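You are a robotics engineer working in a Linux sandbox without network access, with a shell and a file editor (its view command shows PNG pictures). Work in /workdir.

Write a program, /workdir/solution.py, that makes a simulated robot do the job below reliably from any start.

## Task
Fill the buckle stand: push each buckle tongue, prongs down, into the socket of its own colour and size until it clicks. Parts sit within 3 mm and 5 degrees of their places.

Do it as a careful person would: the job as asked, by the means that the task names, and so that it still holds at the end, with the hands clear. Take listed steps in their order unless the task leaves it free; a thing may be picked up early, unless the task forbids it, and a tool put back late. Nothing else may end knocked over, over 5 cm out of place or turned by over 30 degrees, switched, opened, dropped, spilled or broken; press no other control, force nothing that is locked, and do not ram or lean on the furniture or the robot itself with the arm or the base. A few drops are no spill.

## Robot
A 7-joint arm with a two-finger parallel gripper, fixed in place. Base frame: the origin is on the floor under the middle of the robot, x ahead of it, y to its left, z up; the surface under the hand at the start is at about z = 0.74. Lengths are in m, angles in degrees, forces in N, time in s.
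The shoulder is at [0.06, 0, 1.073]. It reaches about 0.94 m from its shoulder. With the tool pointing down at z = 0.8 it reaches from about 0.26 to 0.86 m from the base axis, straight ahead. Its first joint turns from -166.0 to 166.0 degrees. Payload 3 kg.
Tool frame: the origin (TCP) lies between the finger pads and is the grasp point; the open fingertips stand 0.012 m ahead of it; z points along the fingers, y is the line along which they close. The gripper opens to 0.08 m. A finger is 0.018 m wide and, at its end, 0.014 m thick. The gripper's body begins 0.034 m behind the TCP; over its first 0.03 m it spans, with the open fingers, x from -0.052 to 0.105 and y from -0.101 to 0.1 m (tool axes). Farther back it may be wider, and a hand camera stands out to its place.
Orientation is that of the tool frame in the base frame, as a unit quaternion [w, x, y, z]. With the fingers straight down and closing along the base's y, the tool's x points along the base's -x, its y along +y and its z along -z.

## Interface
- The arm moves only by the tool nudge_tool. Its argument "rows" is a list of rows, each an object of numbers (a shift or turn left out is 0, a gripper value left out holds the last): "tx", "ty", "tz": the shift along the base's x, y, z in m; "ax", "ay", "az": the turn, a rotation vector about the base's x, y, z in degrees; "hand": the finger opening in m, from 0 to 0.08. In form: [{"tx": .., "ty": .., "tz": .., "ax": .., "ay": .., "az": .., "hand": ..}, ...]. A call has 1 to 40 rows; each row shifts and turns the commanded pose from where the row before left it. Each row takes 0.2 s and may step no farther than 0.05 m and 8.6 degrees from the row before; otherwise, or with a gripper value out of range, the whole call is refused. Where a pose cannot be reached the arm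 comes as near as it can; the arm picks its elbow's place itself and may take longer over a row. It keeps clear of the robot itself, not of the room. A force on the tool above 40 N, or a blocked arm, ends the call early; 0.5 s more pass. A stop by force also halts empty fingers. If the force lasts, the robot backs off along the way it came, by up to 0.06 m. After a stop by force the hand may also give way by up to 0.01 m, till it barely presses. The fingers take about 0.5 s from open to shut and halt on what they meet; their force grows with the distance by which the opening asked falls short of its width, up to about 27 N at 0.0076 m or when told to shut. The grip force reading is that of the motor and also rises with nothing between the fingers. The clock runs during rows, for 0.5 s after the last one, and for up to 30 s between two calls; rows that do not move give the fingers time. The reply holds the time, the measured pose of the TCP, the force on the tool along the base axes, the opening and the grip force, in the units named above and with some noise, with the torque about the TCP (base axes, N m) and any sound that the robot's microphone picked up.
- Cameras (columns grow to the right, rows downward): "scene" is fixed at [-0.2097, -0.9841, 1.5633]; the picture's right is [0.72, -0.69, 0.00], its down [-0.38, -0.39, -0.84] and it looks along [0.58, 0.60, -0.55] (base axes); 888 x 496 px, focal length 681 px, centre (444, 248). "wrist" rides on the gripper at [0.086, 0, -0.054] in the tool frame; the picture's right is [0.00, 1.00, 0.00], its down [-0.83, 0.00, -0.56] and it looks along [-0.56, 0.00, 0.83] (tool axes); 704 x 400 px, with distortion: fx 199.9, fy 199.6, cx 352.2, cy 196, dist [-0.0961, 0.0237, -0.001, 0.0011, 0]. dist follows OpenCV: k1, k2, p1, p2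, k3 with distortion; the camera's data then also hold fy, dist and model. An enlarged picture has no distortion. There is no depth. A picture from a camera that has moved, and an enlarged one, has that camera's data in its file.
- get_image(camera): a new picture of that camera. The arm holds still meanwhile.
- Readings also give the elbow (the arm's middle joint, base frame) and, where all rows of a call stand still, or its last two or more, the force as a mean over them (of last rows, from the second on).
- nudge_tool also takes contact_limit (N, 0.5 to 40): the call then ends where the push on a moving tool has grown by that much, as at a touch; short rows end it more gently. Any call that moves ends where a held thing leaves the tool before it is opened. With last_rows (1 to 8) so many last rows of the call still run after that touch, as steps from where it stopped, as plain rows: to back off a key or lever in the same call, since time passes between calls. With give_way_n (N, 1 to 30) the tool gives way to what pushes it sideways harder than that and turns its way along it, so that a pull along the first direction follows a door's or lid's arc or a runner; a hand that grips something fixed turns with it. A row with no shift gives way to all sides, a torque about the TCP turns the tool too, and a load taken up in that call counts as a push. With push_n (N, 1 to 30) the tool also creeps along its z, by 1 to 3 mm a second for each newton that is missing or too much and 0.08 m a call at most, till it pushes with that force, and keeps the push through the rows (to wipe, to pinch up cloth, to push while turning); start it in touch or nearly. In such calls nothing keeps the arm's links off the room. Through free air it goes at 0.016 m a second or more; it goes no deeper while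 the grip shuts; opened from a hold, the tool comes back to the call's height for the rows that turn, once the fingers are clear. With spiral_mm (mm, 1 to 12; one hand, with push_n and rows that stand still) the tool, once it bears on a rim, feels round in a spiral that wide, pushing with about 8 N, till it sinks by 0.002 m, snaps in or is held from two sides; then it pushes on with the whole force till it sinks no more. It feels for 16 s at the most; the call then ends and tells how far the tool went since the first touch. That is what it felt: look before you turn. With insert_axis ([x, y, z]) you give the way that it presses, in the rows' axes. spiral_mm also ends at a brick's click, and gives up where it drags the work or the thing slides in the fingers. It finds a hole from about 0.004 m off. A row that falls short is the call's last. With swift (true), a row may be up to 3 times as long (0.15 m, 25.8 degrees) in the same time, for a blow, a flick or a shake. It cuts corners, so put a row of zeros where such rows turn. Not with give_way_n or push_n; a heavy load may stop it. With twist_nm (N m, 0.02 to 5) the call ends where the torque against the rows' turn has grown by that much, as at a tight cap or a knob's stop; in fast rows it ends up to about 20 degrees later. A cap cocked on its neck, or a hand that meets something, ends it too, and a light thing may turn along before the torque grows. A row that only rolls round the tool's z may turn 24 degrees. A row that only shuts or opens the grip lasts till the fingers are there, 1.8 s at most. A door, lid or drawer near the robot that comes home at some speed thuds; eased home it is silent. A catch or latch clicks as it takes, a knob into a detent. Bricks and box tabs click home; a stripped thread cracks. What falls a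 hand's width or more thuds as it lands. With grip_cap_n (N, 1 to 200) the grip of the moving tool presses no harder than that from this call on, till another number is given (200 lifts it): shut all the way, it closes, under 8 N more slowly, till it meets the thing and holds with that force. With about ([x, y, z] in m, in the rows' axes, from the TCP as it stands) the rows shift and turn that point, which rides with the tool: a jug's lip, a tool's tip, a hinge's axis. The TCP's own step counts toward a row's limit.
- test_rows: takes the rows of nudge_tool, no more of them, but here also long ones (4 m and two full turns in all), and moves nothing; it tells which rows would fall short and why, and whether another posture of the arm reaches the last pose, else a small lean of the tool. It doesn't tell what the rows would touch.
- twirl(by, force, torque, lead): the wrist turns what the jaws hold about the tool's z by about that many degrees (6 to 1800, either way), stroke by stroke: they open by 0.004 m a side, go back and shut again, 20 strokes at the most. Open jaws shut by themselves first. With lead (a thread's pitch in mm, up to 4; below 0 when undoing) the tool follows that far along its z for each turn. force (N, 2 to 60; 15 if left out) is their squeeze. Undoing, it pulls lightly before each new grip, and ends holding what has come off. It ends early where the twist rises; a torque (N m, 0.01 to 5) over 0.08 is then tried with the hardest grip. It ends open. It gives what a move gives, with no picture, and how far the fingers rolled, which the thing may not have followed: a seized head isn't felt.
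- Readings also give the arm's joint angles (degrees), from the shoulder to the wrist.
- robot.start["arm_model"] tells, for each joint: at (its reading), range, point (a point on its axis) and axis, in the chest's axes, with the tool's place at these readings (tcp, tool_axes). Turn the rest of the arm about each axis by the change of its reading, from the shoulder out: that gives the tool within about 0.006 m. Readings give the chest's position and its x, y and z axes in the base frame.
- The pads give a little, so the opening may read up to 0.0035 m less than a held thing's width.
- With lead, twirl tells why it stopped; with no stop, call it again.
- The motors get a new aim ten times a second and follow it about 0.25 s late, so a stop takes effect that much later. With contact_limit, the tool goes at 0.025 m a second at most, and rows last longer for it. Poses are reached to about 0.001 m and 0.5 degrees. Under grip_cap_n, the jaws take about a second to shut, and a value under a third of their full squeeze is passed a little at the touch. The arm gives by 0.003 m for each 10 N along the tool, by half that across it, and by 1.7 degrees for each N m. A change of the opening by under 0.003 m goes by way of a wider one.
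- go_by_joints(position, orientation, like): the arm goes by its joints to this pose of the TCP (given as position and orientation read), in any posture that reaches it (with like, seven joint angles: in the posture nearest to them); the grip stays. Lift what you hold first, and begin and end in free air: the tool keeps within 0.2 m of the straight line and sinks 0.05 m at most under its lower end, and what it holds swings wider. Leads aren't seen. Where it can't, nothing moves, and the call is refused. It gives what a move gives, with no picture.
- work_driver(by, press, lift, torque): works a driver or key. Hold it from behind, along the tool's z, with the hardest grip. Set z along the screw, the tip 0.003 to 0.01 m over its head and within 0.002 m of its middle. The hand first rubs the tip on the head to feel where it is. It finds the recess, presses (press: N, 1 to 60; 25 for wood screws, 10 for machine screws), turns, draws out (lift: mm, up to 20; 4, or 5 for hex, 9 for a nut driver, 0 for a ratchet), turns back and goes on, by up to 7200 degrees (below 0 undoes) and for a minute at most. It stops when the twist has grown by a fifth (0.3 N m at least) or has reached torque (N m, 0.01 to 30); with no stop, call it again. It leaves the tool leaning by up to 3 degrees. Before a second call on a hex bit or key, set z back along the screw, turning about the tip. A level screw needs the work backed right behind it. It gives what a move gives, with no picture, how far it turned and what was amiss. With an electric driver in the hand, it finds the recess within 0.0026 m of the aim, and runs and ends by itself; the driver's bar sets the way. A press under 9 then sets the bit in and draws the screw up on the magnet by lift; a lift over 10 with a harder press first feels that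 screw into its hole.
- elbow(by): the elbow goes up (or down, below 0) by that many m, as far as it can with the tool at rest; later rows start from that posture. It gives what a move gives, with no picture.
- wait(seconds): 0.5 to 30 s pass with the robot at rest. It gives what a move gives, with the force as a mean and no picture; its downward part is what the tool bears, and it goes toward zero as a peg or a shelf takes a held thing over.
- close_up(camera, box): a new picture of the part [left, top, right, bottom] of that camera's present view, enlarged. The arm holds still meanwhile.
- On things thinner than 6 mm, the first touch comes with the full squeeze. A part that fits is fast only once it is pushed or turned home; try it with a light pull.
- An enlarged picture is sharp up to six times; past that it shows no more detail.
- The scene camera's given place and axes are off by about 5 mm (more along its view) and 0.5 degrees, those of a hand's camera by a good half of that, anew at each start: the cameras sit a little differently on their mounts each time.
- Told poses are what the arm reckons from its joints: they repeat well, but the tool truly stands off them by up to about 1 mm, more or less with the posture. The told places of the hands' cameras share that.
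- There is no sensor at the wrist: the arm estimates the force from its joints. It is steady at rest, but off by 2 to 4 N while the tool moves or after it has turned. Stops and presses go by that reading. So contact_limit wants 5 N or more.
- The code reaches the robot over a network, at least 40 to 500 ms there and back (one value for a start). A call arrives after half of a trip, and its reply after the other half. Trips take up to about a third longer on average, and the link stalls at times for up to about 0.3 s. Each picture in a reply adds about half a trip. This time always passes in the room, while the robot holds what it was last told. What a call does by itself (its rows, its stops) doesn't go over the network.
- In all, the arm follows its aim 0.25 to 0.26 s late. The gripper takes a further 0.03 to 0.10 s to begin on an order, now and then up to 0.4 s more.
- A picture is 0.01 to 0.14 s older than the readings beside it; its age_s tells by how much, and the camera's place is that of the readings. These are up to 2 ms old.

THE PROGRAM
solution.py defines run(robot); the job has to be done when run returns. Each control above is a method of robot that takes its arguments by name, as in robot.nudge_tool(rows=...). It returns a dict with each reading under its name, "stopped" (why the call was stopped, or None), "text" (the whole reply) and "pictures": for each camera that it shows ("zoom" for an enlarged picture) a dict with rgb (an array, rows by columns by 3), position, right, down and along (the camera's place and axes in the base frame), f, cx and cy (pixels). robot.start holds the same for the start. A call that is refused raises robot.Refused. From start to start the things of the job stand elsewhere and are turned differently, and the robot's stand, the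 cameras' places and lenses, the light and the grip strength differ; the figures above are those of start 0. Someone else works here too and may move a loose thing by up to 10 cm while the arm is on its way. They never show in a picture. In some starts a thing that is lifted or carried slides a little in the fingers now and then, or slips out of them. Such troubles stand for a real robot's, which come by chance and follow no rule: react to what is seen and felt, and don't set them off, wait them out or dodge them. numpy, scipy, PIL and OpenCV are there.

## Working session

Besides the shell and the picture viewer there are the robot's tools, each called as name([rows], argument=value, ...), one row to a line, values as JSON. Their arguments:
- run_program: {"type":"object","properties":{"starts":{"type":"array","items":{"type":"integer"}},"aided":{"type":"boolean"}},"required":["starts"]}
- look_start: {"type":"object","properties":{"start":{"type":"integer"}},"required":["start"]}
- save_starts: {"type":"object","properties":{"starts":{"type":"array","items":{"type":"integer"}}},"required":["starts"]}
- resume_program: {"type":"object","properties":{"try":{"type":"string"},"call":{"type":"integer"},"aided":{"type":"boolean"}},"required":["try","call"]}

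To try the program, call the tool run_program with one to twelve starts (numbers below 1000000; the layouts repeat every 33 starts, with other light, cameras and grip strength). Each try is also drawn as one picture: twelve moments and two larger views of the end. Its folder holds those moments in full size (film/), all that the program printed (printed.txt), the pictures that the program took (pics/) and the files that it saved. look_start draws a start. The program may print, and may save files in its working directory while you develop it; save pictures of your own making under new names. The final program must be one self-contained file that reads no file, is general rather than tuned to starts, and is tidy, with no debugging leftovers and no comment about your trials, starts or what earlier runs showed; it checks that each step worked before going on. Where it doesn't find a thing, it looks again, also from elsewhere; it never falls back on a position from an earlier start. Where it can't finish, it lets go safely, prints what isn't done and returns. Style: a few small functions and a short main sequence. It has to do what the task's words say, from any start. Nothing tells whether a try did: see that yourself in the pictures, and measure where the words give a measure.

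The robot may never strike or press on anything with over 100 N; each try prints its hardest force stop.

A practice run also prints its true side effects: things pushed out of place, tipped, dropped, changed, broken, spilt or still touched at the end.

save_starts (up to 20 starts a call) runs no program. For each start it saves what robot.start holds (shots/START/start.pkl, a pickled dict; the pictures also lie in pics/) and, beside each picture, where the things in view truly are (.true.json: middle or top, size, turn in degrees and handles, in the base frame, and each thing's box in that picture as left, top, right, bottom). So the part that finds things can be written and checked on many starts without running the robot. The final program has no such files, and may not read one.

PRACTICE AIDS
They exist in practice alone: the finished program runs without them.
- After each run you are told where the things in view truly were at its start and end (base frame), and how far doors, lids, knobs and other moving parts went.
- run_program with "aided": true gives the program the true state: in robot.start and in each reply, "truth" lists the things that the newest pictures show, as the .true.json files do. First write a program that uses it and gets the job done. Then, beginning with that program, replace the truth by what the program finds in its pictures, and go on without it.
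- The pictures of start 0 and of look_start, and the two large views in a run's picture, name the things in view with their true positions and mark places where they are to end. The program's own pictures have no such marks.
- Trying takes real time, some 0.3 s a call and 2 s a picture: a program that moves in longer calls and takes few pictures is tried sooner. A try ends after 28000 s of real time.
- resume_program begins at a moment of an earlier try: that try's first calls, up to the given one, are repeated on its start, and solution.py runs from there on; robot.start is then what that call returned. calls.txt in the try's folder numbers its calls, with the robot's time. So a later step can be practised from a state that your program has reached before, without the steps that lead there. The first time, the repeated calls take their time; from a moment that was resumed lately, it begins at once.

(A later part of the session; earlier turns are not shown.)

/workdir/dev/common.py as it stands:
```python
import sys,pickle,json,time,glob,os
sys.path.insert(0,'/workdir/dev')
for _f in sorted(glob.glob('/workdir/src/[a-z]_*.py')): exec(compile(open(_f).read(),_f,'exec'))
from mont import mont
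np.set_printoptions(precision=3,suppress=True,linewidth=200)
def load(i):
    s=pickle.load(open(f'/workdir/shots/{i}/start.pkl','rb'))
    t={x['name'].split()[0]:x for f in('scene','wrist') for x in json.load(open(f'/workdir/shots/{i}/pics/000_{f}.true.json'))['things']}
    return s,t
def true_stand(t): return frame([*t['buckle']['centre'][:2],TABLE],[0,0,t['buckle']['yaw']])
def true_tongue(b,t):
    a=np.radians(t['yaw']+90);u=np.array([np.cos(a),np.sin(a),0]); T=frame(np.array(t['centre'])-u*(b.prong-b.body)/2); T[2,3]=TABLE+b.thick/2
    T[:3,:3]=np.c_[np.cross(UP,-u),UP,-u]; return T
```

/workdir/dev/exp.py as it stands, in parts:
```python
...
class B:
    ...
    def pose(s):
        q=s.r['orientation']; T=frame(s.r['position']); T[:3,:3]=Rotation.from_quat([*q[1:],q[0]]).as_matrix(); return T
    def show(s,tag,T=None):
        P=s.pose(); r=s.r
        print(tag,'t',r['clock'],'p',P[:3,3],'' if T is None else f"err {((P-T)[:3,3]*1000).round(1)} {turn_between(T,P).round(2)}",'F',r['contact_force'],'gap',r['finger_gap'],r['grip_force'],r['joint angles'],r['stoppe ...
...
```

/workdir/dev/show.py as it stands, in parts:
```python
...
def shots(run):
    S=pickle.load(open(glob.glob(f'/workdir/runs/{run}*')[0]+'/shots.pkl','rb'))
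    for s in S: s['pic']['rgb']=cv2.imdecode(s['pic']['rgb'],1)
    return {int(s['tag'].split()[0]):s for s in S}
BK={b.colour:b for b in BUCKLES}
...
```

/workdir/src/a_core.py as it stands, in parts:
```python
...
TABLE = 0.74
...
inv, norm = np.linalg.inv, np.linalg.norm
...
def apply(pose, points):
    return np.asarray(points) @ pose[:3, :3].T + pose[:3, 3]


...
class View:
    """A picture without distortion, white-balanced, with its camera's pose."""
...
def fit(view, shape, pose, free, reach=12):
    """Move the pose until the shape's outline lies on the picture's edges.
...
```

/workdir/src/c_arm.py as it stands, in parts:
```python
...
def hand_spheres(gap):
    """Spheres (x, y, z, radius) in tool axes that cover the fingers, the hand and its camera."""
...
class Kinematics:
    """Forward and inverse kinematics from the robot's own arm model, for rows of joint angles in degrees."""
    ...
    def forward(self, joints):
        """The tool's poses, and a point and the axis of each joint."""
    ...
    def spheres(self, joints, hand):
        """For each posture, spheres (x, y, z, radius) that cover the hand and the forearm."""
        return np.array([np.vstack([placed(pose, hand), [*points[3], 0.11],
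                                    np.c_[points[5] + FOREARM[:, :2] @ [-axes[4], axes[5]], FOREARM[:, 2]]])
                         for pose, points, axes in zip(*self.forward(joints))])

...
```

run_program(starts=[0,1,4], aided=true)

```text
start 0: the program ran to its end; ended at 282 s after 214 calls; force stops 0; side effects: none; picture: runs/011_start0/film.png
truly, at the start (base frame, m): buckle stand middle [0.623, -0.315, 0.781], turned -91.0 degrees; orange buckle tongue middle [0.512, -0.464, 0.746], turned -72.0 degrees; green buckle tongue middle [0.586, 0.046, 0.746], turned -103.0 degrees; red buckle tongue middle [0.592, -0.586, 0.747], turned -121.0 degrees; blue buckle tongue middle [0.713, 0.017, 0.747], turned -51.0 degrees; black buckle tongue middle [0.476, -0.325, 0.748], turned -103.0 degrees
truly, at the end (base frame, m): buckle stand middle [0.622, -0.315, 0.781], turned -91.0 degrees; orange buckle tongue middle [0.624, -0.183, 0.805], turned 89.0 degrees; green buckle tongue middle [0.623, -0.235, 0.807], turned 89.0 degrees; red buckle tongue middle [0.622, -0.293, 0.81], turned 89.0 degrees; blue buckle tongue middle [0.621, -0.358, 0.812], turned 90.0 degrees; black buckle tongue middle [0.62, -0.432, 0.817], turned 89.0 degrees; leaflet middle [0.79, -0.363, 0.873], turned -91.0 degrees
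 0.4 0.1] F[ 0.7 4. -1. ] g0.0575 q[-33 24 -11 122 101 32 -83]   
200 t264 insert/travel/swing [ -35 26 -9 116 88 32 -119] p[ 0.547 -0.4311 0.895 ] e[-0.2 0.2 0. ] F[ 3.6 6. -2.6] g0.0575 q[ -34 26 -10 116 89 32 -119]   
   201 wrist insert/align/measur fit black 0.84 moved [-0.   0.1 -0. ] [-0.2 -0.1  0.5]
   held [ 8.7 -1.1 20.5] lean 45.5 x [-0.     1.    -0.007] tries 1 best 0.84
   202 wrist insert/align/measur fit stand 0.58 moved [-0.5 -0.1  0. ] [0. 0. 0.]
203 t266 insert/align/move 3x{tx0.0212, ty0.0001, tz-0.003, ay0.057, az-0.1365} p[ 0.6111 -0.4312 0.8866] e[ 0.4 -0.1 0.6] F[ 1.5 4.1 -3.5] g0.0575 q[ -31 33 -9 106 88 29 -113]  TIP [0.  0.5 6.6] sh 45.0 Fy 1.5 
   204 wrist insert/align/measur fit black 0.83 moved [ 0. -0.  0.] [ 0.   0.  -0.1]
   held [ 8.6 -1.1 20.6] lean 45.4 x [-0.001  1.    -0.005] tries 1 best 0.83
   205 wrist insert/align/measur fit stand 0.82 moved [0.5 0.2 0.8] [-0.   0.  -0.1]
206 t269 insert/enter/move 1x{ty-0.0006, tz-0.0023, az0.0562} p[ 0.6109 -0.431 0.8839] e[0.2 0.7 0.1] F[ 3.6 4.1 -2.7] g0.0575 q[ -31 33 -9 106 88 29 -113]  TIP [-0.8  0.3  3.1] sh 41.5 Fy 3.6 
207 t271 insert/enter/move 8x{tz-0.0019}{contact_limit7} p[ 0.6116 -0.4313 0.8694] e[0.9 0.4 0.6] F[1.4 0.1 1.1] g0.0575 q[ -32 35 -8 105 90 29 -116]  TIP [ -0.3   1.1 -11.3] sh 27.1 Fy 1.4 
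208 t274 insert/press/move 10x{tz-0.0028}{contact_limit25} p[ 0.6116 -0.432 0.8426] e[ 0.9 -0.3 2.2] F[ 2.9 -0.9 2.5] g0.0575 q[ -33 38 -7 104 93 29 -119]  TIP [  0.3   1.4 -38.1] sh 0.3 Fy 2.9 ['heard: snap']
209 t275 insert/move 1x{tx0.0009, ty-0.0003, tz0.0022, ay-0.4378} p[ 0.6116 -0.432 0.8426] e[0. 0. 0.] F[ 0.7 -0.6 -0.2] g0.0575 q[ -33 38 -7 104 93 29 -119]  TIP [  0.1   1.3 -38.1] sh 0.3 Fy 0.7 
210 t276 insert/grip 1x{hand0.066} p[ 0.6115 -0.432 0.8425] e[-0.1 0. -0.1] F[-0.2 -0.3 -1.2] g0.0655 q[ -33 38 -7 104 93 29 -119]   
211 t277 insert/move 2x{tx-0.0176, ty0.0002, tz0.0178, ax0.0748} p[ 0.5766 -0.4318 0.8774] e[ 0.2 -0.2 -0.7] F[-2.5 -1.1 -1.5] g0.0655 q[ -34 31 -9 111 91 31 -119]   
212 t279 lookou/travel/swing [-36 26 -7 114 60 36 -91] p[ 0.562 -0.4058 0.8989] e[0.1 0. 0.3] F[ 1.3 0.7 -1.2] g0.0655 q[-36 26 -7 114 60 36 -91]   
213 t281 lookou/travel/swing [-37 21 -4 116 30 41 -63] p[ 0.547 -0.3805 0.9194] e[-0.2 -0.2 0.1] F[-0.6 0. -0.9] g0.0655 q[-37 21 -4 116 30 41 -62]   
214 t282 lookou/travel/swing [-37 16 0 117 0 46 -35] p[ 0.5324 -0.3551 0.94 ] e[-0.2 -0.3 -0. ] F[-2.7 0.4 -3.4] g0.0655 q[-36 16 -1 117 0 46 -35]   
All five tongues are home.

start 1: the program ran to its end; ended at 334 s after 235 calls; force stops 0; side effects: none; picture: runs/011_start1/film.png
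truly, at the start (base frame, m): buckle stand middle [0.66, 0.377, 0.781], turned 130.0 degrees; orange buckle tongue middle [0.923, 0.132, 0.746], turned -18.0 degrees; green buckle tongue middle [0.458, 0.386, 0.746], turned -37.0 degrees; red buckle tongue middle [0.791, 0.123, 0.747], turned -32.0 degrees; blue buckle tongue middle [0.484, 0.535, 0.747], turned -52.0 degrees; black buckle tongue middle [0.58, 0.239, 0.748], turned -21.0 degrees
truly, at the end (base frame, m): buckle stand middle [0.66, 0.377, 0.781], turned 130.0 degrees; orange buckle tongue middle [0.745, 0.275, 0.805], turned 130.0 degrees; green buckle tongue middle [0.711, 0.315, 0.807], turned 131.0 degrees; red buckle tongue middle [0.674, 0.36, 0.81], turned 130.0 degrees; blue buckle tongue middle [0.632, 0.41, 0.812], turned 130.0 degrees; black buckle tongue middle [0.584, 0.466, 0.817], turned 130.0 degrees; leaflet middle [0.757, 0.529, 0.873], turned -47.0 degrees
oved [ 0.3 -1.4  0. ] [12.3 -0.1  0.8]
   221 wrist insert/align/measur fit black 0.52 moved [ 0.  -4.3  1.7] [ 3.3 -0.3  0.2]
   held [11.  1. 24.] lean 43.5 x [-0.002  1.     0.012] tries 4 best 0.89
   222 wrist insert/align/measur fit stand 0.69 moved [ 0.1 -0.6  1.4] [ 0.   0.  -0.2]
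223 t315 insert/align/move 3x{tx0.0164, ty0.014, tz-0.0015, ax0.2195, ay-0.3787} p[0.5788 0.4597 0.8901] e[ 0.1 0.4 -0.7] F[-1.8 4.3 -2. ] g0.0573 q[ 81 42 -37 104 125 10 -100]  TIP [0.  0.4 5.3] sh 43.7 Fy 1.3 
   224 wrist insert/align/measur fit black 0.94 moved [-0.  0. -0.] [-0.1  0.   0.2]
   held [11.  1. 24.] lean 43.6 x [0.001 1.    0.01 ] tries 1 best 0.94
   225 wrist insert/align/measur fit stand 0.76 moved [0.7 0.7 0.2] [-0.   0.   0.4]
226 t318 insert/enter/move 1x{tx-0.0015, ty-0.0004, tz-0.0028, ax-0.0627, ay0.129, az0.1843} p[0.5774 0.4587 0.8877] e[ 0.3 -0.2 -0.2] F[ 0.4 5.1 -1.5] g0.0573 q[ 81 42 -37 104 126 10 -101]  TIP [-0.8  0.3  2.8] sh 41.2 Fy 3.6 
227 t320 insert/enter/move 8x{tz-0.0019}{contact_limit7} p[0.5777 0.4599 0.8736] e[0.6 1. 0.7] F[-0.6 1.2 2. ] g0.0573 q[ 82 45 -38 103 130 11 -103]  TIP [  0.1   1.6 -11.2] sh 27.2 Fy 0.3 
228 t323 insert/press/move 10x{tz-0.0028}{contact_limit25} p[0.5781 0.4601 0.8475] e[1. 1.2 3. ] F[4.7 3.5 3.4] g0.0573 q[ 83 49 -39 102 134 13 -105]  TIP [  0.1   2.1 -37.3] sh 1.1 Fy 5.9 ['heard: snap']
229 t324 insert/move 1x{tx0.001, ty0.0012, tz0.003, ax0.2225, ay-0.487} p[0.5781 0.4602 0.8475] e[0. 0.1 0. ] F[ 0.7 0.1 -1.3] g0.0573 q[ 82 49 -39 102 134 13 -104]  TIP [  0.3   2.  -37.3] sh 1.1 Fy 0.6 
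230 t325 insert/grip 1x{hand0.066} p[0.5781 0.4601 0.8475] e[0. 0. 0.] F[ 0.8 -0.3 -3.1] g0.0663 q[ 82 49 -39 102 134 13 -105]   
231 t326 insert/move 2x{tx-0.0138, ty-0.0117, tz0.0172} p[0.551 0.436 0.8824] e[ 0.5 -0.7 0.4] F[ 1. -2. -2.4] g0.0663 q[ 88 40 -42 111 135 13 -109]   
232 t328 lookou/travel/swing [ 82 32 -40 117 105 21 -86] p[0.5557 0.4154 0.8965] e[ 0.1 0.2 -0.1] F[ 1.1 -1.1 -1.1] g0.0663 q[ 80 32 -38 117 104 20 -86]   
233 t330 lookou/travel/swing [ 74 27 -38 118 74 32 -63] p[0.5607 0.394 0.9107] e[ 0.2 -0.1 -0.4] F[ 2.1 -1.3 -2.5] g0.0663 q[ 71 26 -34 118 72 31 -63]   
234 t332 lookou/travel/swing [ 66 25 -34 115 44 42 -41] p[0.5656 0.3729 0.925 ] e[ 0.2 -0.1 -0.5] F[ 2.2 -0.7 -2.7] g0.0663 q[ 68 26 -36 114 46 43 -42]   
235 t334 lookou/travel/swing [ 61 23 -28 110 14 50 -18] p[0.5707 0.3514 0.94 ] e[ 0.4 -0.5 -0. ] F[ 0.8 -2.1 -3.3] g0.0663 q[ 63 24 -31 110 16 50 -19]   
All five tongues are home.

start 4: the program ran to its end; ended at 158 s after 116 calls; force stops 0; side effects: buckle red is still touched; picture: runs/011_start4/film.png
truly, at the start (base frame, m): buckle stand middle [0.566, -0.121, 0.781], turned -99.0 degrees; orange buckle tongue middle [0.384, -0.437, 0.746], turned -61.0 degrees; green buckle tongue middle [0.427, 0.169, 0.746], turned -95.0 degrees; red buckle tongue middle [0.571, -0.415, 0.747], turned -88.0 degrees; blue buckle tongue middle [0.606, 0.206, 0.747], turned -113.0 degrees; black buckle tongue middle [0.438, -0.06, 0.748], turned -81.0 degrees; leaflet middle [0.753, -0.125, 0.873], turned -88.0 degrees
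truly, at the end (base frame, m): buckle stand middle [0.566, -0.121, 0.781], turned -99.0 degrees; orange buckle tongue middle [0.587, 0.01, 0.805], turned 80.0 degrees; green buckle tongue middle [0.578, -0.041, 0.807], turned 80.0 degrees; red buckle tongue middle [0.415, -0.15, 0.876], turned 26.0 degrees; black buckle tongue middle [0.438, -0.06, 0.748], turned -81.0 degrees; leaflet middle [0.753, -0.125, 0.873], turned -88.0 degrees
13.0 90
104 t140 pick/move 1x{tx-0.0004, ty0.0028, tz-0.025} p[ 0.5497 -0.4121 0.782 ] e[0. 0.3 0.7] F[-0.1 -1.2 3.8] g0.0584 q[-38 39 -5 112 102 32 44]   
105 t143 pick/move 7x{tz-0.0036}{contact_limit8} p[ 0.5497 -0.4122 0.7561] e[ 0. 0.2 -0.2] F[-1.4 -0.9 1.2] g0.0584 q[-39 43 -4 109 104 33 42]   
106 t144 pick/grip 1x{hand0.0} p[ 0.5498 -0.4124 0.7565] e[ 0.1 -0. 0.2] F[-1.3 -2. 0.8] g0.0396 q[-39 43 -4 109 104 33 42]   
   107 wrist pick guess red 0.96 at [ 0.5712 -0.4112  0.7458] up [-0.  1. -0.] yaw -88.7 true [0.571, -0.412, 0.747] -89.0 90
108 t147 pick/move 2x{tz0.025} p[ 0.5494 -0.412 0.8058] e[-0.3 0.4 -0.5] F[-0.2 1.2 -0.5] g0.0396 q[-38 36 -5 113 99 32 47]   
   109 wrist pick/measur fit red 0.95 moved [-0.   0.1 -0.1] [-0.9 -0.   0.1]
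   held [ 5.3 -1.7 20.4] lean 45.6 x [-0.002  1.    -0.005] tries 1 best 0.95
110 t149 insert/travel/swing [-41 22 -8 129 98 31 47] p[ 0.4489 -0.4134 0.8455] e[-0.4 -0.3 -0.3] F[-1.5 -0.2 0. ] g0.0396 q[-41 22 -9 129 98 32 47]   
111 t151 insert/travel/swing [-17 15 -25 139 109 27 12] p[ 0.4386 -0.3481 0.8596] e[-0.2 0.1 -0.1] F[-2.7 -1. -2.6] g0.0396 q[-18 15 -25 138 109 27 12]   
112 t152 insert/travel/swing [ 7 8 -42 147 119 22 -24] p[ 0.4278 -0.2831 0.8738] e[-0.5 0.1 0.3] F[-1.5 0.6 -1.6] g0.0396 q[ 6 8 -40 147 119 21 -24]   
113 t154 insert/travel/swing [ 33 -3 -61 152 131 13 -60] p[ 0.4181 -0.2183 0.8876] e[ 0.3 -0. 0.2] F[-1.3 0.1 -1.9] g0.0396 q[ 30 -3 -58 152 130 14 -59]   
114 t157 insert/travel/swing [ 64 -8 -79 147 142 -13 -95] p[ 0.4074 -0.1533 0.901 ] e[ 0.1 -0. -0.2] F[-1.7 0.2 -2.8] g0.0393 q[ 62 -10 -75 150 129 -13 -81]   
115 REFUSED go_by_joints {'position': [0.39682666624017254, -0.08832835724657928, 0.9150599089422666], 'orientation': [0.15519840560877285, 0.05652573185703784, 0.9584909775688163, -0.23240770738875222], 'like': [89.48311739976215, 20.47913935425906, -79.99377435863009, 148.83317015963996, 147.03501667085735, -19.54796869879369, -130.715498266643]}
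red tongue: the robot refused: it found no way there; nothing moved
116 REFUSED go_by_joints {'position': [0.4300302394020078, -0.2264046031176995, 0.8693754888193129], 'orientation': [0.22803411428525866, 0.7218763170822803, 0.6458501880134682, 0.09885626030165545], 'like': [26.356749243414946, 10.22590886159211, -46.7646899694563, 146.81653195255922, 121.74406174597647, 4.955114329144161, -42.44428287672752]}
Stopped: the robot refused: it found no way there; nothing moved
Not done: the tongues in red, blue, black are not home.
```

```bash
cd /workdir; for r in 011_start0 011_start1 011_start4; do echo == $r; grep -E "TIP|tongue:|SURVEY|stopped" runs/$r/printed.txt | sed -E 's/ [0-9]+x\{[^}]*\}//; s/ p\[[^]]*\]//; s/ q\[[^]]*\]//; s/ g0[.0-9]*//; s/insert\///; s/true \{.*//' | grep -vE "^[0-9]+ t[0-9]+ (move|align)" | cut -c1-170; done; grep -E "swing" runs/011_start4/printed.txt | grep -E "insert" | sed -E 's/ p\[.* q/ q/'
```

```text
== 011_start0
SURVEY wrist [-1.6 -1.5  5. ] [-0.09 -0.18 -0.13] stand [ 0.6214 -0.3155  0.74  ] [ -0.   -0.  -91.2] leaflet [ 0.6925 -0.361   0.74  ] 
46 t58 enter/move e[-0.1 0.1 0.2] F[ 6.8 2.3 -1. ]  TIP [-0.3 -0.1  3.2] sh 27.6 Fy 6.8 
47 t60 enter/move{contact_limit7} e[-0.2 0.1 11.5] F[-4.1 0.4 1.2] stopped in row 5: the force on the tool changed by as much as was asked; the commanded pose now lies on
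48 t61 enter/move e[-0.2 -0.6 -0.5] F[-1.2 -1.5 -0.5]  TIP [0.6 0.8 2.6] sh 27.0 Fy -1.2 
49 t63 enter/move{contact_limit7} e[ 1.3 -0.3 -0.3] F[2.9 0.4 2. ]  TIP [  0.2   2.5 -12.2] sh 12.2 Fy 2.9 
50 t65 press/move{contact_limit25} e[ 1.1 -0.1 2. ] F[-0.9 3. 7. ]  TIP [ -0.1   2.4 -24.3] sh 0.1 Fy -0.9 ['heard: snap']
89 t118 enter/move e[ 0. -0.3 -0.3] F[-2. -2.7 3.1]  TIP [0.1 0.1 2.7] sh 29.5 Fy -2.0 
90 t119 enter/move{contact_limit7} e[-0.3 -0.4 11.7] F[-0.6 0.6 -0.3] stopped in row 5: the force on the tool changed by as much as was asked; the commanded pose now lies
91 t120 enter/move e[-0.5 0.5 -0.2] F[ 0. -1. -1.8]  TIP [-0.7  0.3  2.8] sh 29.5 Fy 0.0 
92 t123 enter/move{contact_limit7} e[0.8 0.2 0.1] F[3.3 2.1 3.9]  TIP [ -0.4   2.  -11.8] sh 14.9 Fy 3.3 
93 t125 press/move{contact_limit25} e[ 0.4 -0.3 2.3] F[ 1.9 -2. 3.7]  TIP [ -0.    1.7 -26.4] sh 0.4 Fy 1.9 ['heard: snap']
133 t175 enter/move e[ 0.5 -0.1 0.3] F[-1.1 0.1 7.7]  TIP [-0.1  0.6  3.3] sh 33.3 Fy -1.1 
134 t177 enter/move{contact_limit7} e[1.6 0.1 0.5] F[ 5. -2.5 0.9]  TIP [ -0.3   2.  -11.4] sh 18.6 Fy 5.0 
135 t180 press/move{contact_limit25} e[ 2.4 -0.4 2. ] F[ 4.5 -0.5 6.2]  TIP [  0.1   2.6 -30. ] sh 0.0 Fy 4.5 ['heard: snap']
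172 t225 enter/move e[-0. -0.3 0.2] F[ 3.4 3.9 -2.2]  TIP [-0.   0.1  3.2] sh 36.0 Fy 3.4 
173 t228 enter/move{contact_limit7} e[1. 0.1 0.4] F[ 2.6 -1.8 1.1]  TIP [ -0.3   1.2 -11.6] sh 21.2 Fy 2.6 
174 t230 press/move{contact_limit25} e[ 1.4 -0.4 2.3] F[6.7 0.6 4.5]  TIP [  0.2   1.7 -32.5] sh 0.3 Fy 6.7 ['heard: snap']
206 t269 enter/move e[0.2 0.7 0.1] F[ 3.6 4.1 -2.7]  TIP [-0.8  0.3  3.1] sh 41.5 Fy 3.6 
207 t271 enter/move{contact_limit7} e[0.9 0.4 0.6] F[1.4 0.1 1.1]  TIP [ -0.3   1.1 -11.3] sh 27.1 Fy 1.4 
208 t274 press/move{contact_limit25} e[ 0.9 -0.3 2.2] F[ 2.9 -0.9 2.5]  TIP [  0.3   1.4 -38.1] sh 0.3 Fy 2.9 ['heard: snap']
== 011_start1
SURVEY wrist [ 2.6  1.5 -3. ] [-0.   -0.17 -0.13] stand [0.6598 0.3757 0.74  ] [  0.    0.  130.2] leaflet [0.6869 0.4614 0.74  ] 
72 t100 enter/move e[-0.5 -0.3 0.5] F[ 0. 2.6 -1.7]  TIP [-0.1 -0.6  3.4] sh 27.8 Fy 1.7 
73 t102 enter/move{contact_limit7} e[-0.4 -0.5 12.9] F[ 0. -1.4 1.2] stopped in row 5: the force on the tool changed by as much as was asked; the commanded pose now lies 
74 t104 enter/move e[ 0. -0.3 -1.1] F[-0.6 0.2 0.3]  TIP [-0.5 -1.1  1.8] sh 26.2 Fy -0.3 
75 t105 enter/move{contact_limit7} e[ 0. -0.1 12.8] F[-0.2 -0.6 1.3] stopped in row 4: the force on the tool changed by as much as was asked; the commanded pose now lies 
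76 t106 enter/move e[-0.2 0.2 -0.2] F[-0.4 0.1 -1.2]  TIP [0.1 0.7 2.7] sh 27.1 Fy -0.2 
77 t109 enter/move{contact_limit7} e[0.9 0.6 0.1] F[1.4 1.2 3.1]  TIP [ -0.3   2.  -11.9] sh 12.5 Fy 1.8 
78 t110 press/move{contact_limit25} e[0.8 0.8 3.2] F[0.6 1.5 7.1]  TIP [ -0.    2.4 -23.1] sh 1.3 Fy 1.4 ['heard: snap']
108 t151 enter/move e[-0.6 -0.9 0.1] F[-1.2 5.9 -2.1]  TIP [-0.3 -0.9  3.2] sh 29.9 Fy 2.9 
109 t153 enter/move{contact_limit7} e[-0.8 -0.7 12.6] F[ 0.1 -1.6 1.4] stopped in row 5: the force on the tool changed by as much as was asked; the commanded pose now lie
110 t154 enter/move e[ 0. 0.1 -0.5] F[-0.1 -1.7 -0.3]  TIP [ 0.1 -0.7  2.6] sh 29.3 Fy -1.2 
111 t155 enter/move{contact_limit7} e[-0.1 -0.1 12.2] F[0. 1.5 2.2] stopped in row 4: the force on the tool changed by as much as was asked; the commanded pose now lies o
112 t156 enter/move e[-0.5 0.1 -0.8] F[-0.1 1.2 3.1]  TIP [0.5 0.6 2.3] sh 29.0 Fy 0.7 
113 t159 enter/move{contact_limit7} e[0.4 0.8 5.4] F[ 2.1 1.4 -3. ] stopped in row 7: the force on the tool changed by as much as was asked; the commanded pose now lies o
114 t161 press/move{contact_limit25} e[0.6 0.8 2.9] F[1.4 2.6 5.8]  TIP [  0.2   2.2 -25.8] sh 1.0 Fy 2.7 ['heard: snap']
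146 t206 enter/move e[ 0.4 0. -0.1] F[-0.3 6.3 1. ]  TIP [-0.2  0.2  2.9] sh 32.9 Fy 3.8 
147 t208 enter/move{contact_limit7} e[1.1 0.9 1. ] F[3. 2.1 0.7]  TIP [ -0.2   1.7 -11. ] sh 19.0 Fy 3.6 
148 t211 press/move{contact_limit25} e[1.1 1.7 3.2] F[0.9 2.3 7.8]  TIP [  0.5   2.3 -28.7] sh 1.3 Fy 2.2 ['heard: snap']
186 t261 enter/move e[ 0.3 -0.6 0.2] F[-0.7 -1.4 0.6]  TIP [-0.7  0.1  3.3] sh 36.1 Fy -1.4 
187 t263 enter/move{contact_limit7} e[ 0.2 -0.4 12.6] F[1.4 2.2 1.9] stopped in row 5: the force on the tool changed by as much as was asked; the commanded pose now lies 
188 t264 enter/move e[ 0. -0.3 -0.7] F[ 2.1 1.4 -0.1]  TIP [-0.1 -1.   2.3] sh 35.1 Fy 2.5 
189 t266 enter/move{contact_limit7} e[ 0.1 -0.2 12.7] F[-1.3 -0.7 1.2] stopped in row 4: the force on the tool changed by as much as was asked; the commanded pose now lie
190 t267 enter/move e[-0.3 -0.1 -0.2] F[-1.6 -1.8 0.5]  TIP [0.2 0.5 2.8] sh 35.6 Fy -2.4 
191 t269 enter/move{contact_limit7} e[ 0.3 0.6 -1. ] F[2.2 1.3 0.5]  TIP [  0.3   1.6 -12.9] sh 19.9 Fy 2.5 
192 t272 press/move{contact_limit25} e[0.2 1.2 3. ] F[3.5 4.4 7.8]  TIP [  0.7   2.1 -31.7] sh 1.1 Fy 5.5 ['heard: snap']
226 t318 enter/move e[ 0.3 -0.2 -0.2] F[ 0.4 5.1 -1.5]  TIP [-0.8  0.3  2.8] sh 41.2 Fy 3.6 
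227 t320 enter/move{contact_limit7} e[0.6 1. 0.7] F[-0.6 1.2 2. ]  TIP [  0.1   1.6 -11.2] sh 27.2 Fy 0.3 
228 t323 press/move{contact_limit25} e[1. 1.2 3. ] F[4.7 3.5 3.4]  TIP [  0.1   2.1 -37.3] sh 1.1 Fy 5.9 ['heard: snap']
== 011_start4
SURVEY wrist [-1.9 -0.1 -1. ] [-0.15  0.07  0.08] stand [ 0.566  -0.1222  0.74  ] [ -0.   -0.  -99.2] leaflet [ 0.6541 -0.1284  0.74  ] 
44 t56 enter/move e[-0. -0.3 -0.1] F[ 1.2 -0.2 -3.8]  TIP [ 0.3 -0.1  2.9] sh 27.3 Fy 1.2 
45 t57 enter/move{contact_limit7} e[-0.2 -0.3 12.6] F[-0.2 1.2 0.9] stopped in row 4: the force on the tool changed by as much as was asked; the commanded pose now lies o
46 t58 enter/move e[-0.2 -0.5 -0.2] F[ 0.2 1.2 -0.8]  TIP [0.4 0.5 2.7] sh 27.1 Fy 0.0 
47 t61 enter/move{contact_limit7} e[ 0.9 -0.2 -0.1] F[ 2.6 -1.1 1.5]  TIP [  0.    1.7 -12.1] sh 12.3 Fy 2.7 
48 t62 press/move{contact_limit25} e[0.2 0.1 2.9] F[ 1.9 -0.2 11.7]  TIP [ -0.2   1.1 -23.5] sh 0.9 Fy 1.9 
49 t64 press/move{contact_limit25} e[0.3 0.1 7. ] F[ 3.9 -1.1 21.5]  TIP [ -0.3   1.3 -23.4] sh 1.0 Fy 4.0 ['heard: snap']
86 t115 enter/move e[-0.1 -0.3 -0.5] F[3.6 1.9 1.7]  TIP [ 0.5 -0.2  2.4] sh 29.2 Fy 3.3 
87 t117 enter/move{contact_limit7} e[ 1.3 0.1 -0. ] F[ 2.9 -1.9 1.4]  TIP [ -0.1   1.3 -12. ] sh 14.7 Fy 3.2 
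88 t119 press/move{contact_limit25} e[ 1.2 -0.3 3.2] F[ 1.4 -1.1 8.7]  TIP [  0.2   1.5 -25.5] sh 1.3 Fy 1.6 ['heard: snap']
red tongue: the robot refused: it found no way there; nothing moved
35 t45 insert/travel/swing [-24 22 -29 138 82 51 3] q[-25 22 -28 138 82 51 3]   
36 t47 insert/travel/swing [ 19 16 -50 149 103 38 -29] q[ 20 16 -50 149 103 39 -29]   
37 t49 insert/travel/swing [ 67 25 -69 151 126 24 -61] q[ 67 25 -69 151 126 23 -61]   
38 t51 insert/travel/swing [ 95 49 -72 147 148 22 -93] q[ 95 49 -72 147 147 23 -92]   
73 t97 insert/travel/swing [ 69 13 -38 154 -100 30 -19] q[ 65 12 -34 154 -100 31 -19]   
74 t99 insert/travel/swing [ 72 14 -45 152 -64 31 -32] q[ 74 14 -46 152 -64 30 -32]   
75 t101 insert/travel/swing [ 75 15 -53 151 -28 31 -45] q[ 74 15 -52 151 -30 31 -44]   
76 t103 insert/travel/swing [ 79 16 -62 151 7 30 -58] q[ 76 15 -59 151 3 30 -55]   
77 t105 insert/travel/swing [ 83 19 -70 152 43 27 -70] q[ 81 17 -68 152 38 26 -67]   
78 t106 insert/travel/swing [ 88 25 -74 152 79 24 -83] q[ 86 22 -72 153 76 21 -82]   
79 t108 insert/travel/swing [ 89 33 -75 151 115 24 -96] q[ 89 33 -75 151 114 24 -96]   
80 t110 insert/travel/swing [ 88 40 -76 150 150 26 -109] q[ 90 42 -76 151 149 27 -105]   
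110 t149 insert/travel/swing [-41 22 -8 129 98 31 47] q[-41 22 -9 129 98 32 47]   
111 t151 insert/travel/swing [-17 15 -25 139 109 27 12] q[-18 15 -25 138 109 27 12]   
112 t152 insert/travel/swing [ 7 8 -42 147 119 22 -24] q[ 6 8 -40 147 119 21 -24]   
113 t154 insert/travel/swing [ 33 -3 -61 152 131 13 -60] q[ 30 -3 -58 152 130 14 -59]   
114 t157 insert/travel/swing [ 64 -8 -79 147 142 -13 -95] q[ 62 -10 -75 150 129 -13 -81]   
```

View /workdir/runs/011_start4/film.png

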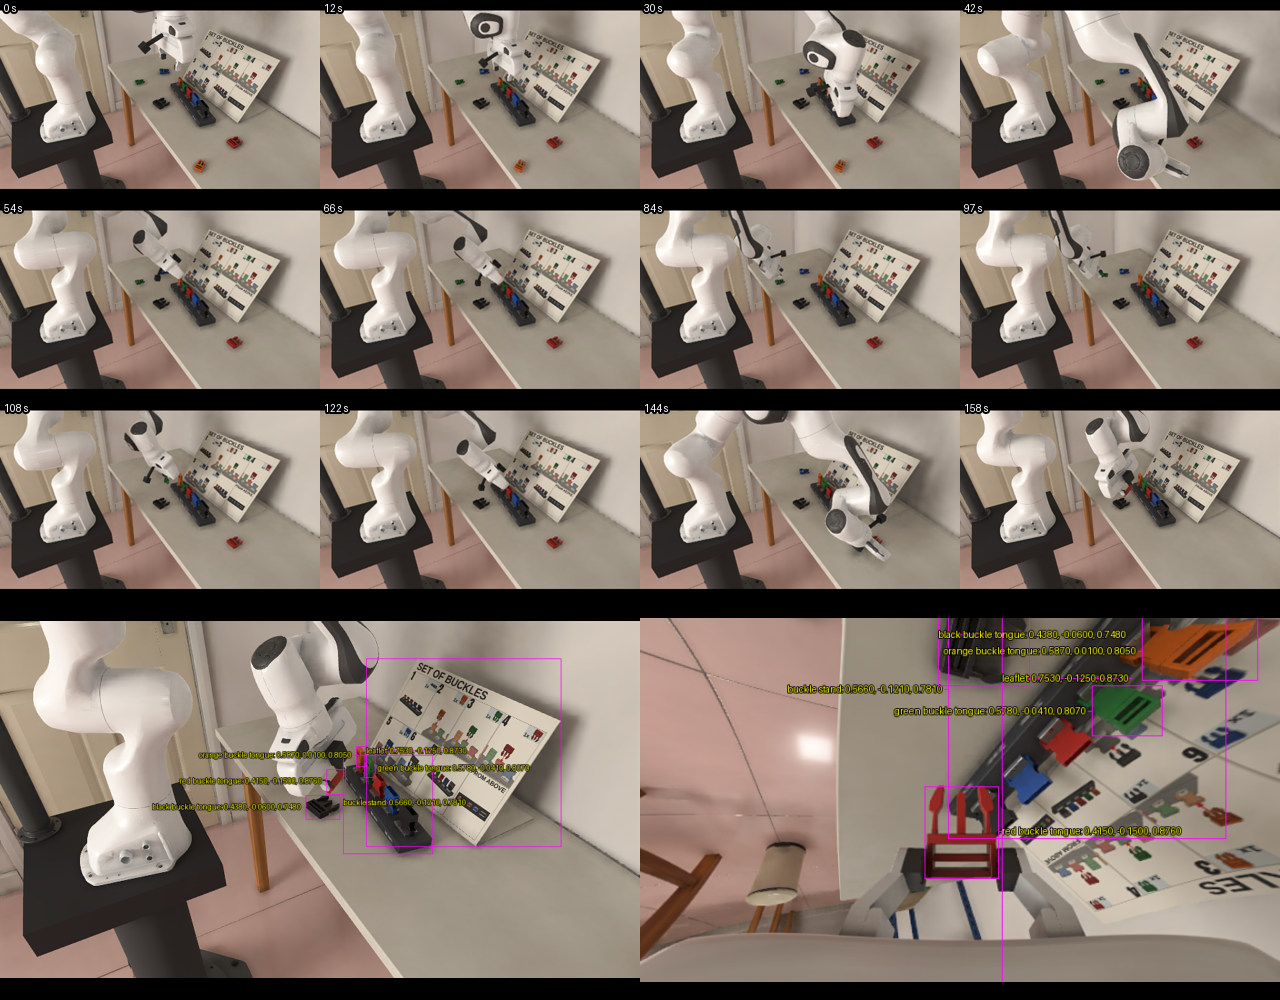

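```bash
cd /workdir && cat > dev/t6.py <<'E'
exec(open('/workdir/dev/show.py').read().split("if __name__")[0])
s,t=load(4); k=Kinematics(s)
print(np.round(s['arm_model']['range']).tolist())
def seg(p,a,b): u=np.clip((p-a)@(b-a)/((b-a)@(b-a)),0,1); return norm(p-a-u[:,None]*(b-a),axis=1)
for tag,q in [('ok',[19,16,-50,149,103,38,-29]),('ok',[67,25,-69,151,126,24,-61]),('ok',[95,49,-72,147,148,22,-93]),('ok',[69,13,-38,154,-100,30,-19]),('ok',[75,15,-53,151,-28,31,-45]),('ok',[88,40,-76,150,150,26,-109]),('ok',[30,-3,-58,152,130,14,-59]),('asked',[64,-8,-79,147,142,-13,-95]),('stuck',[62,-10,-75,150,129,-13,-81]),('ref',[89.5,20.5,-80,148.8,147,-19.5,-130.7]),('ref2',[26,10,-47,147,122,5,-42]),('start0',[25.7,-35.4,0,152.5,0,62.9,25.8])]:
    q=np.array([q],float); P,pts,ax=k.forward(q); sp=k.spheres(q,hand_spheres(.04))[0]; sp=sp[sp[:,3]<0.1][:-2]; sh=pts[0,1]
    col=seg(sp[:,:3],sh*[1,1,0],sh)-sp[:,3]; up=seg(sp[:,:3],sh,pts[0,3])-sp[:,3]; bul=seg(sp[:,:3],sh-ax[0,1]*.07,sh+ax[0,1]*.07)-sp[:,3]
    print(tag,q[0],'col %.3f up %.3f bulge %.3f'%(col.min(),up.min(),bul.min()),'wrist',pts[0,5],'elbow',pts[0,3],'tcp',P[0,:3,3])
# tongue height error against distance
for run in ('011_start0','011_start1','011_start4'):
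    out=[]
    for i,s in shots(run).items():
        if s['fits'] and np.shape(s['fits'][0][3])==(3,) and 'wrist' in s['tag'] and s['fits'][0][2]>.6:
            c,P,sc,_=s['fits'][0]; b=BK[c]; v=View(s['pic'],s['offset']); d=apply(P,b.middle)-v.pose[:3,3]
            if -d[2]/norm(d)<.7: continue
            P,sc=fit(v,b.tongue,P,(8,8,8,.2,3,.2),5); out.append((round(-d[2],2),c[:3],round((apply(P,b.middle)[2]-TABLE-b.thick/2)*1e3,1)))
    print(run,[(float(a),b,float(c)) for a,b,c in sorted(out)])
E
python dev/t6.py
```

```text
[[-164.0, 164.0], [-99.0, 99.0], [-164.0, 164.0], [6.0, 174.0], [-164.0, 164.0], [-33.0, 179.0], [-209.0, 119.0]]
ok [ 19.  16. -50. 149. 103.  38. -29.] col 0.300 up 0.228 bulge 0.251 wrist [ 0.36  -0.181  1.039] elbow [ 0.211 -0.015  1.362] tcp [ 0.444 -0.214  0.833]
ok [ 67.  25. -69. 151. 126.  24. -61.] col 0.262 up 0.221 bulge 0.196 wrist [ 0.399 -0.015  1.04 ] elbow [0.193 0.117 1.347] tcp [ 0.477 -0.095  0.844]
ok [ 95.  49. -72. 147. 148.  22. -93.] col 0.258 up 0.217 bulge 0.194 wrist [0.393 0.132 1.014] elbow [0.116 0.261 1.261] tcp [0.517 0.021 0.863]
ok [  69.   13.  -38.  154. -100.   30.  -19.] col 0.185 up 0.132 bulge 0.146 wrist [0.337 0.163 1.022] elbow [0.155 0.107 1.366] tcp [0.421 0.149 0.814]
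ok [ 75.  15. -53. 151. -28.  31. -45.] col 0.240 up 0.169 bulge 0.205 wrist [0.375 0.126 1.039] elbow [0.157 0.108 1.365] tcp [0.444 0.09  0.828]
ok [  88.   40.  -76.  150.  150.   26. -109.] col 0.245 up 0.212 bulge 0.180 wrist [0.398 0.068 1.038] elbow [0.147 0.215 1.302] tcp [ 0.511 -0.031  0.87 ]
ok [ 30.  -3. -58. 152. 130.  14. -59.] col 0.246 up 0.218 bulge 0.181 wrist [ 0.355 -0.158  1.098] elbow [ 0.118 -0.047  1.391] tcp [ 0.426 -0.216  0.893]
asked [ 64.  -8. -79. 147. 142. -13. -95.] col 0.242 up 0.220 bulge 0.173 wrist [ 0.406 -0.099  1.121] elbow [ 0.12  -0.061  1.388] tcp [ 0.409 -0.154  0.903]
stuck [ 62. -10. -75. 150. 129. -13. -81.] col 0.241 up 0.221 bulge 0.171 wrist [ 0.394 -0.083  1.113] elbow [ 0.114 -0.067  1.388] tcp [ 0.406 -0.156  0.9  ]
ref [  89.5   20.5  -80.   148.8  147.   -19.5 -130.7] col 0.219 up 0.209 bulge 0.158 wrist [0.407 0.065 1.08 ] elbow [0.142 0.123 1.364] tcp [ 0.397 -0.088  0.915]
ref2 [ 26.  10. -47. 147. 122.   5. -42.] col 0.276 up 0.227 bulge 0.217 wrist [ 0.399 -0.128  1.068] elbow [ 0.185 -0.006  1.374] tcp [ 0.427 -0.229  0.869]
start0 [ 25.7 -35.4   0.  152.5   0.   62.9  25.8] col 0.258 up 0.188 bulge 0.255 wrist [0.297 0.114 1.277] elbow [-0.044 -0.05   1.378] tcp [0.377 0.152 1.07 ]
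011_start0 [(0.1, 'bla', -0.6), (0.1, 'blu', -1.1), (0.1, 'red', -1.2), (0.11, 'gre', -1.6), (0.11, 'ora', -1.7), (0.15, 'bla', -1.4), (0.15, 'bla', -1.2), (0.15, 'red', -2.4), (0.16, 'blu', -2.0), (0.16, 'blu', -1.9), (0.16, 'gre', -2.3), (0.16, 'ora', -3.2), (0.24, 'bla', -0.8), (0.25, 'ora', -5.7), (0.25, 'ora', -5.6), (0.25, 'red', -5.2)]
011_start1 [(0.11, 'bla', -0.5), (0.11, 'blu', -1.5), (0.11, 'gre', -1.2), (0.11, 'ora', -1.7), (0.11, 'ora', -1.6), (0.11, 'red', -1.1), (0.16, 'bla', -1.5), (0.16, 'bla', -1.2), (0.16, 'blu', -2.0), (0.16, 'blu', -1.9), (0.16, 'gre', -2.3), (0.16, 'ora', -2.9), (0.16, 'red', -2.0), (0.17, 'ora', -3.8), (0.17, 'ora', -3.7), (0.25, 'gre', -3.1)]
011_start4 [(0.11, 'gre', -1.1), (0.11, 'ora', -1.3), (0.11, 'red', -1.0), (0.16, 'gre', -1.9), (0.16, 'ora', -2.8), (0.16, 'red', -1.3), (0.25, 'bla', -0.3), (0.25, 'red', -3.0)]
```

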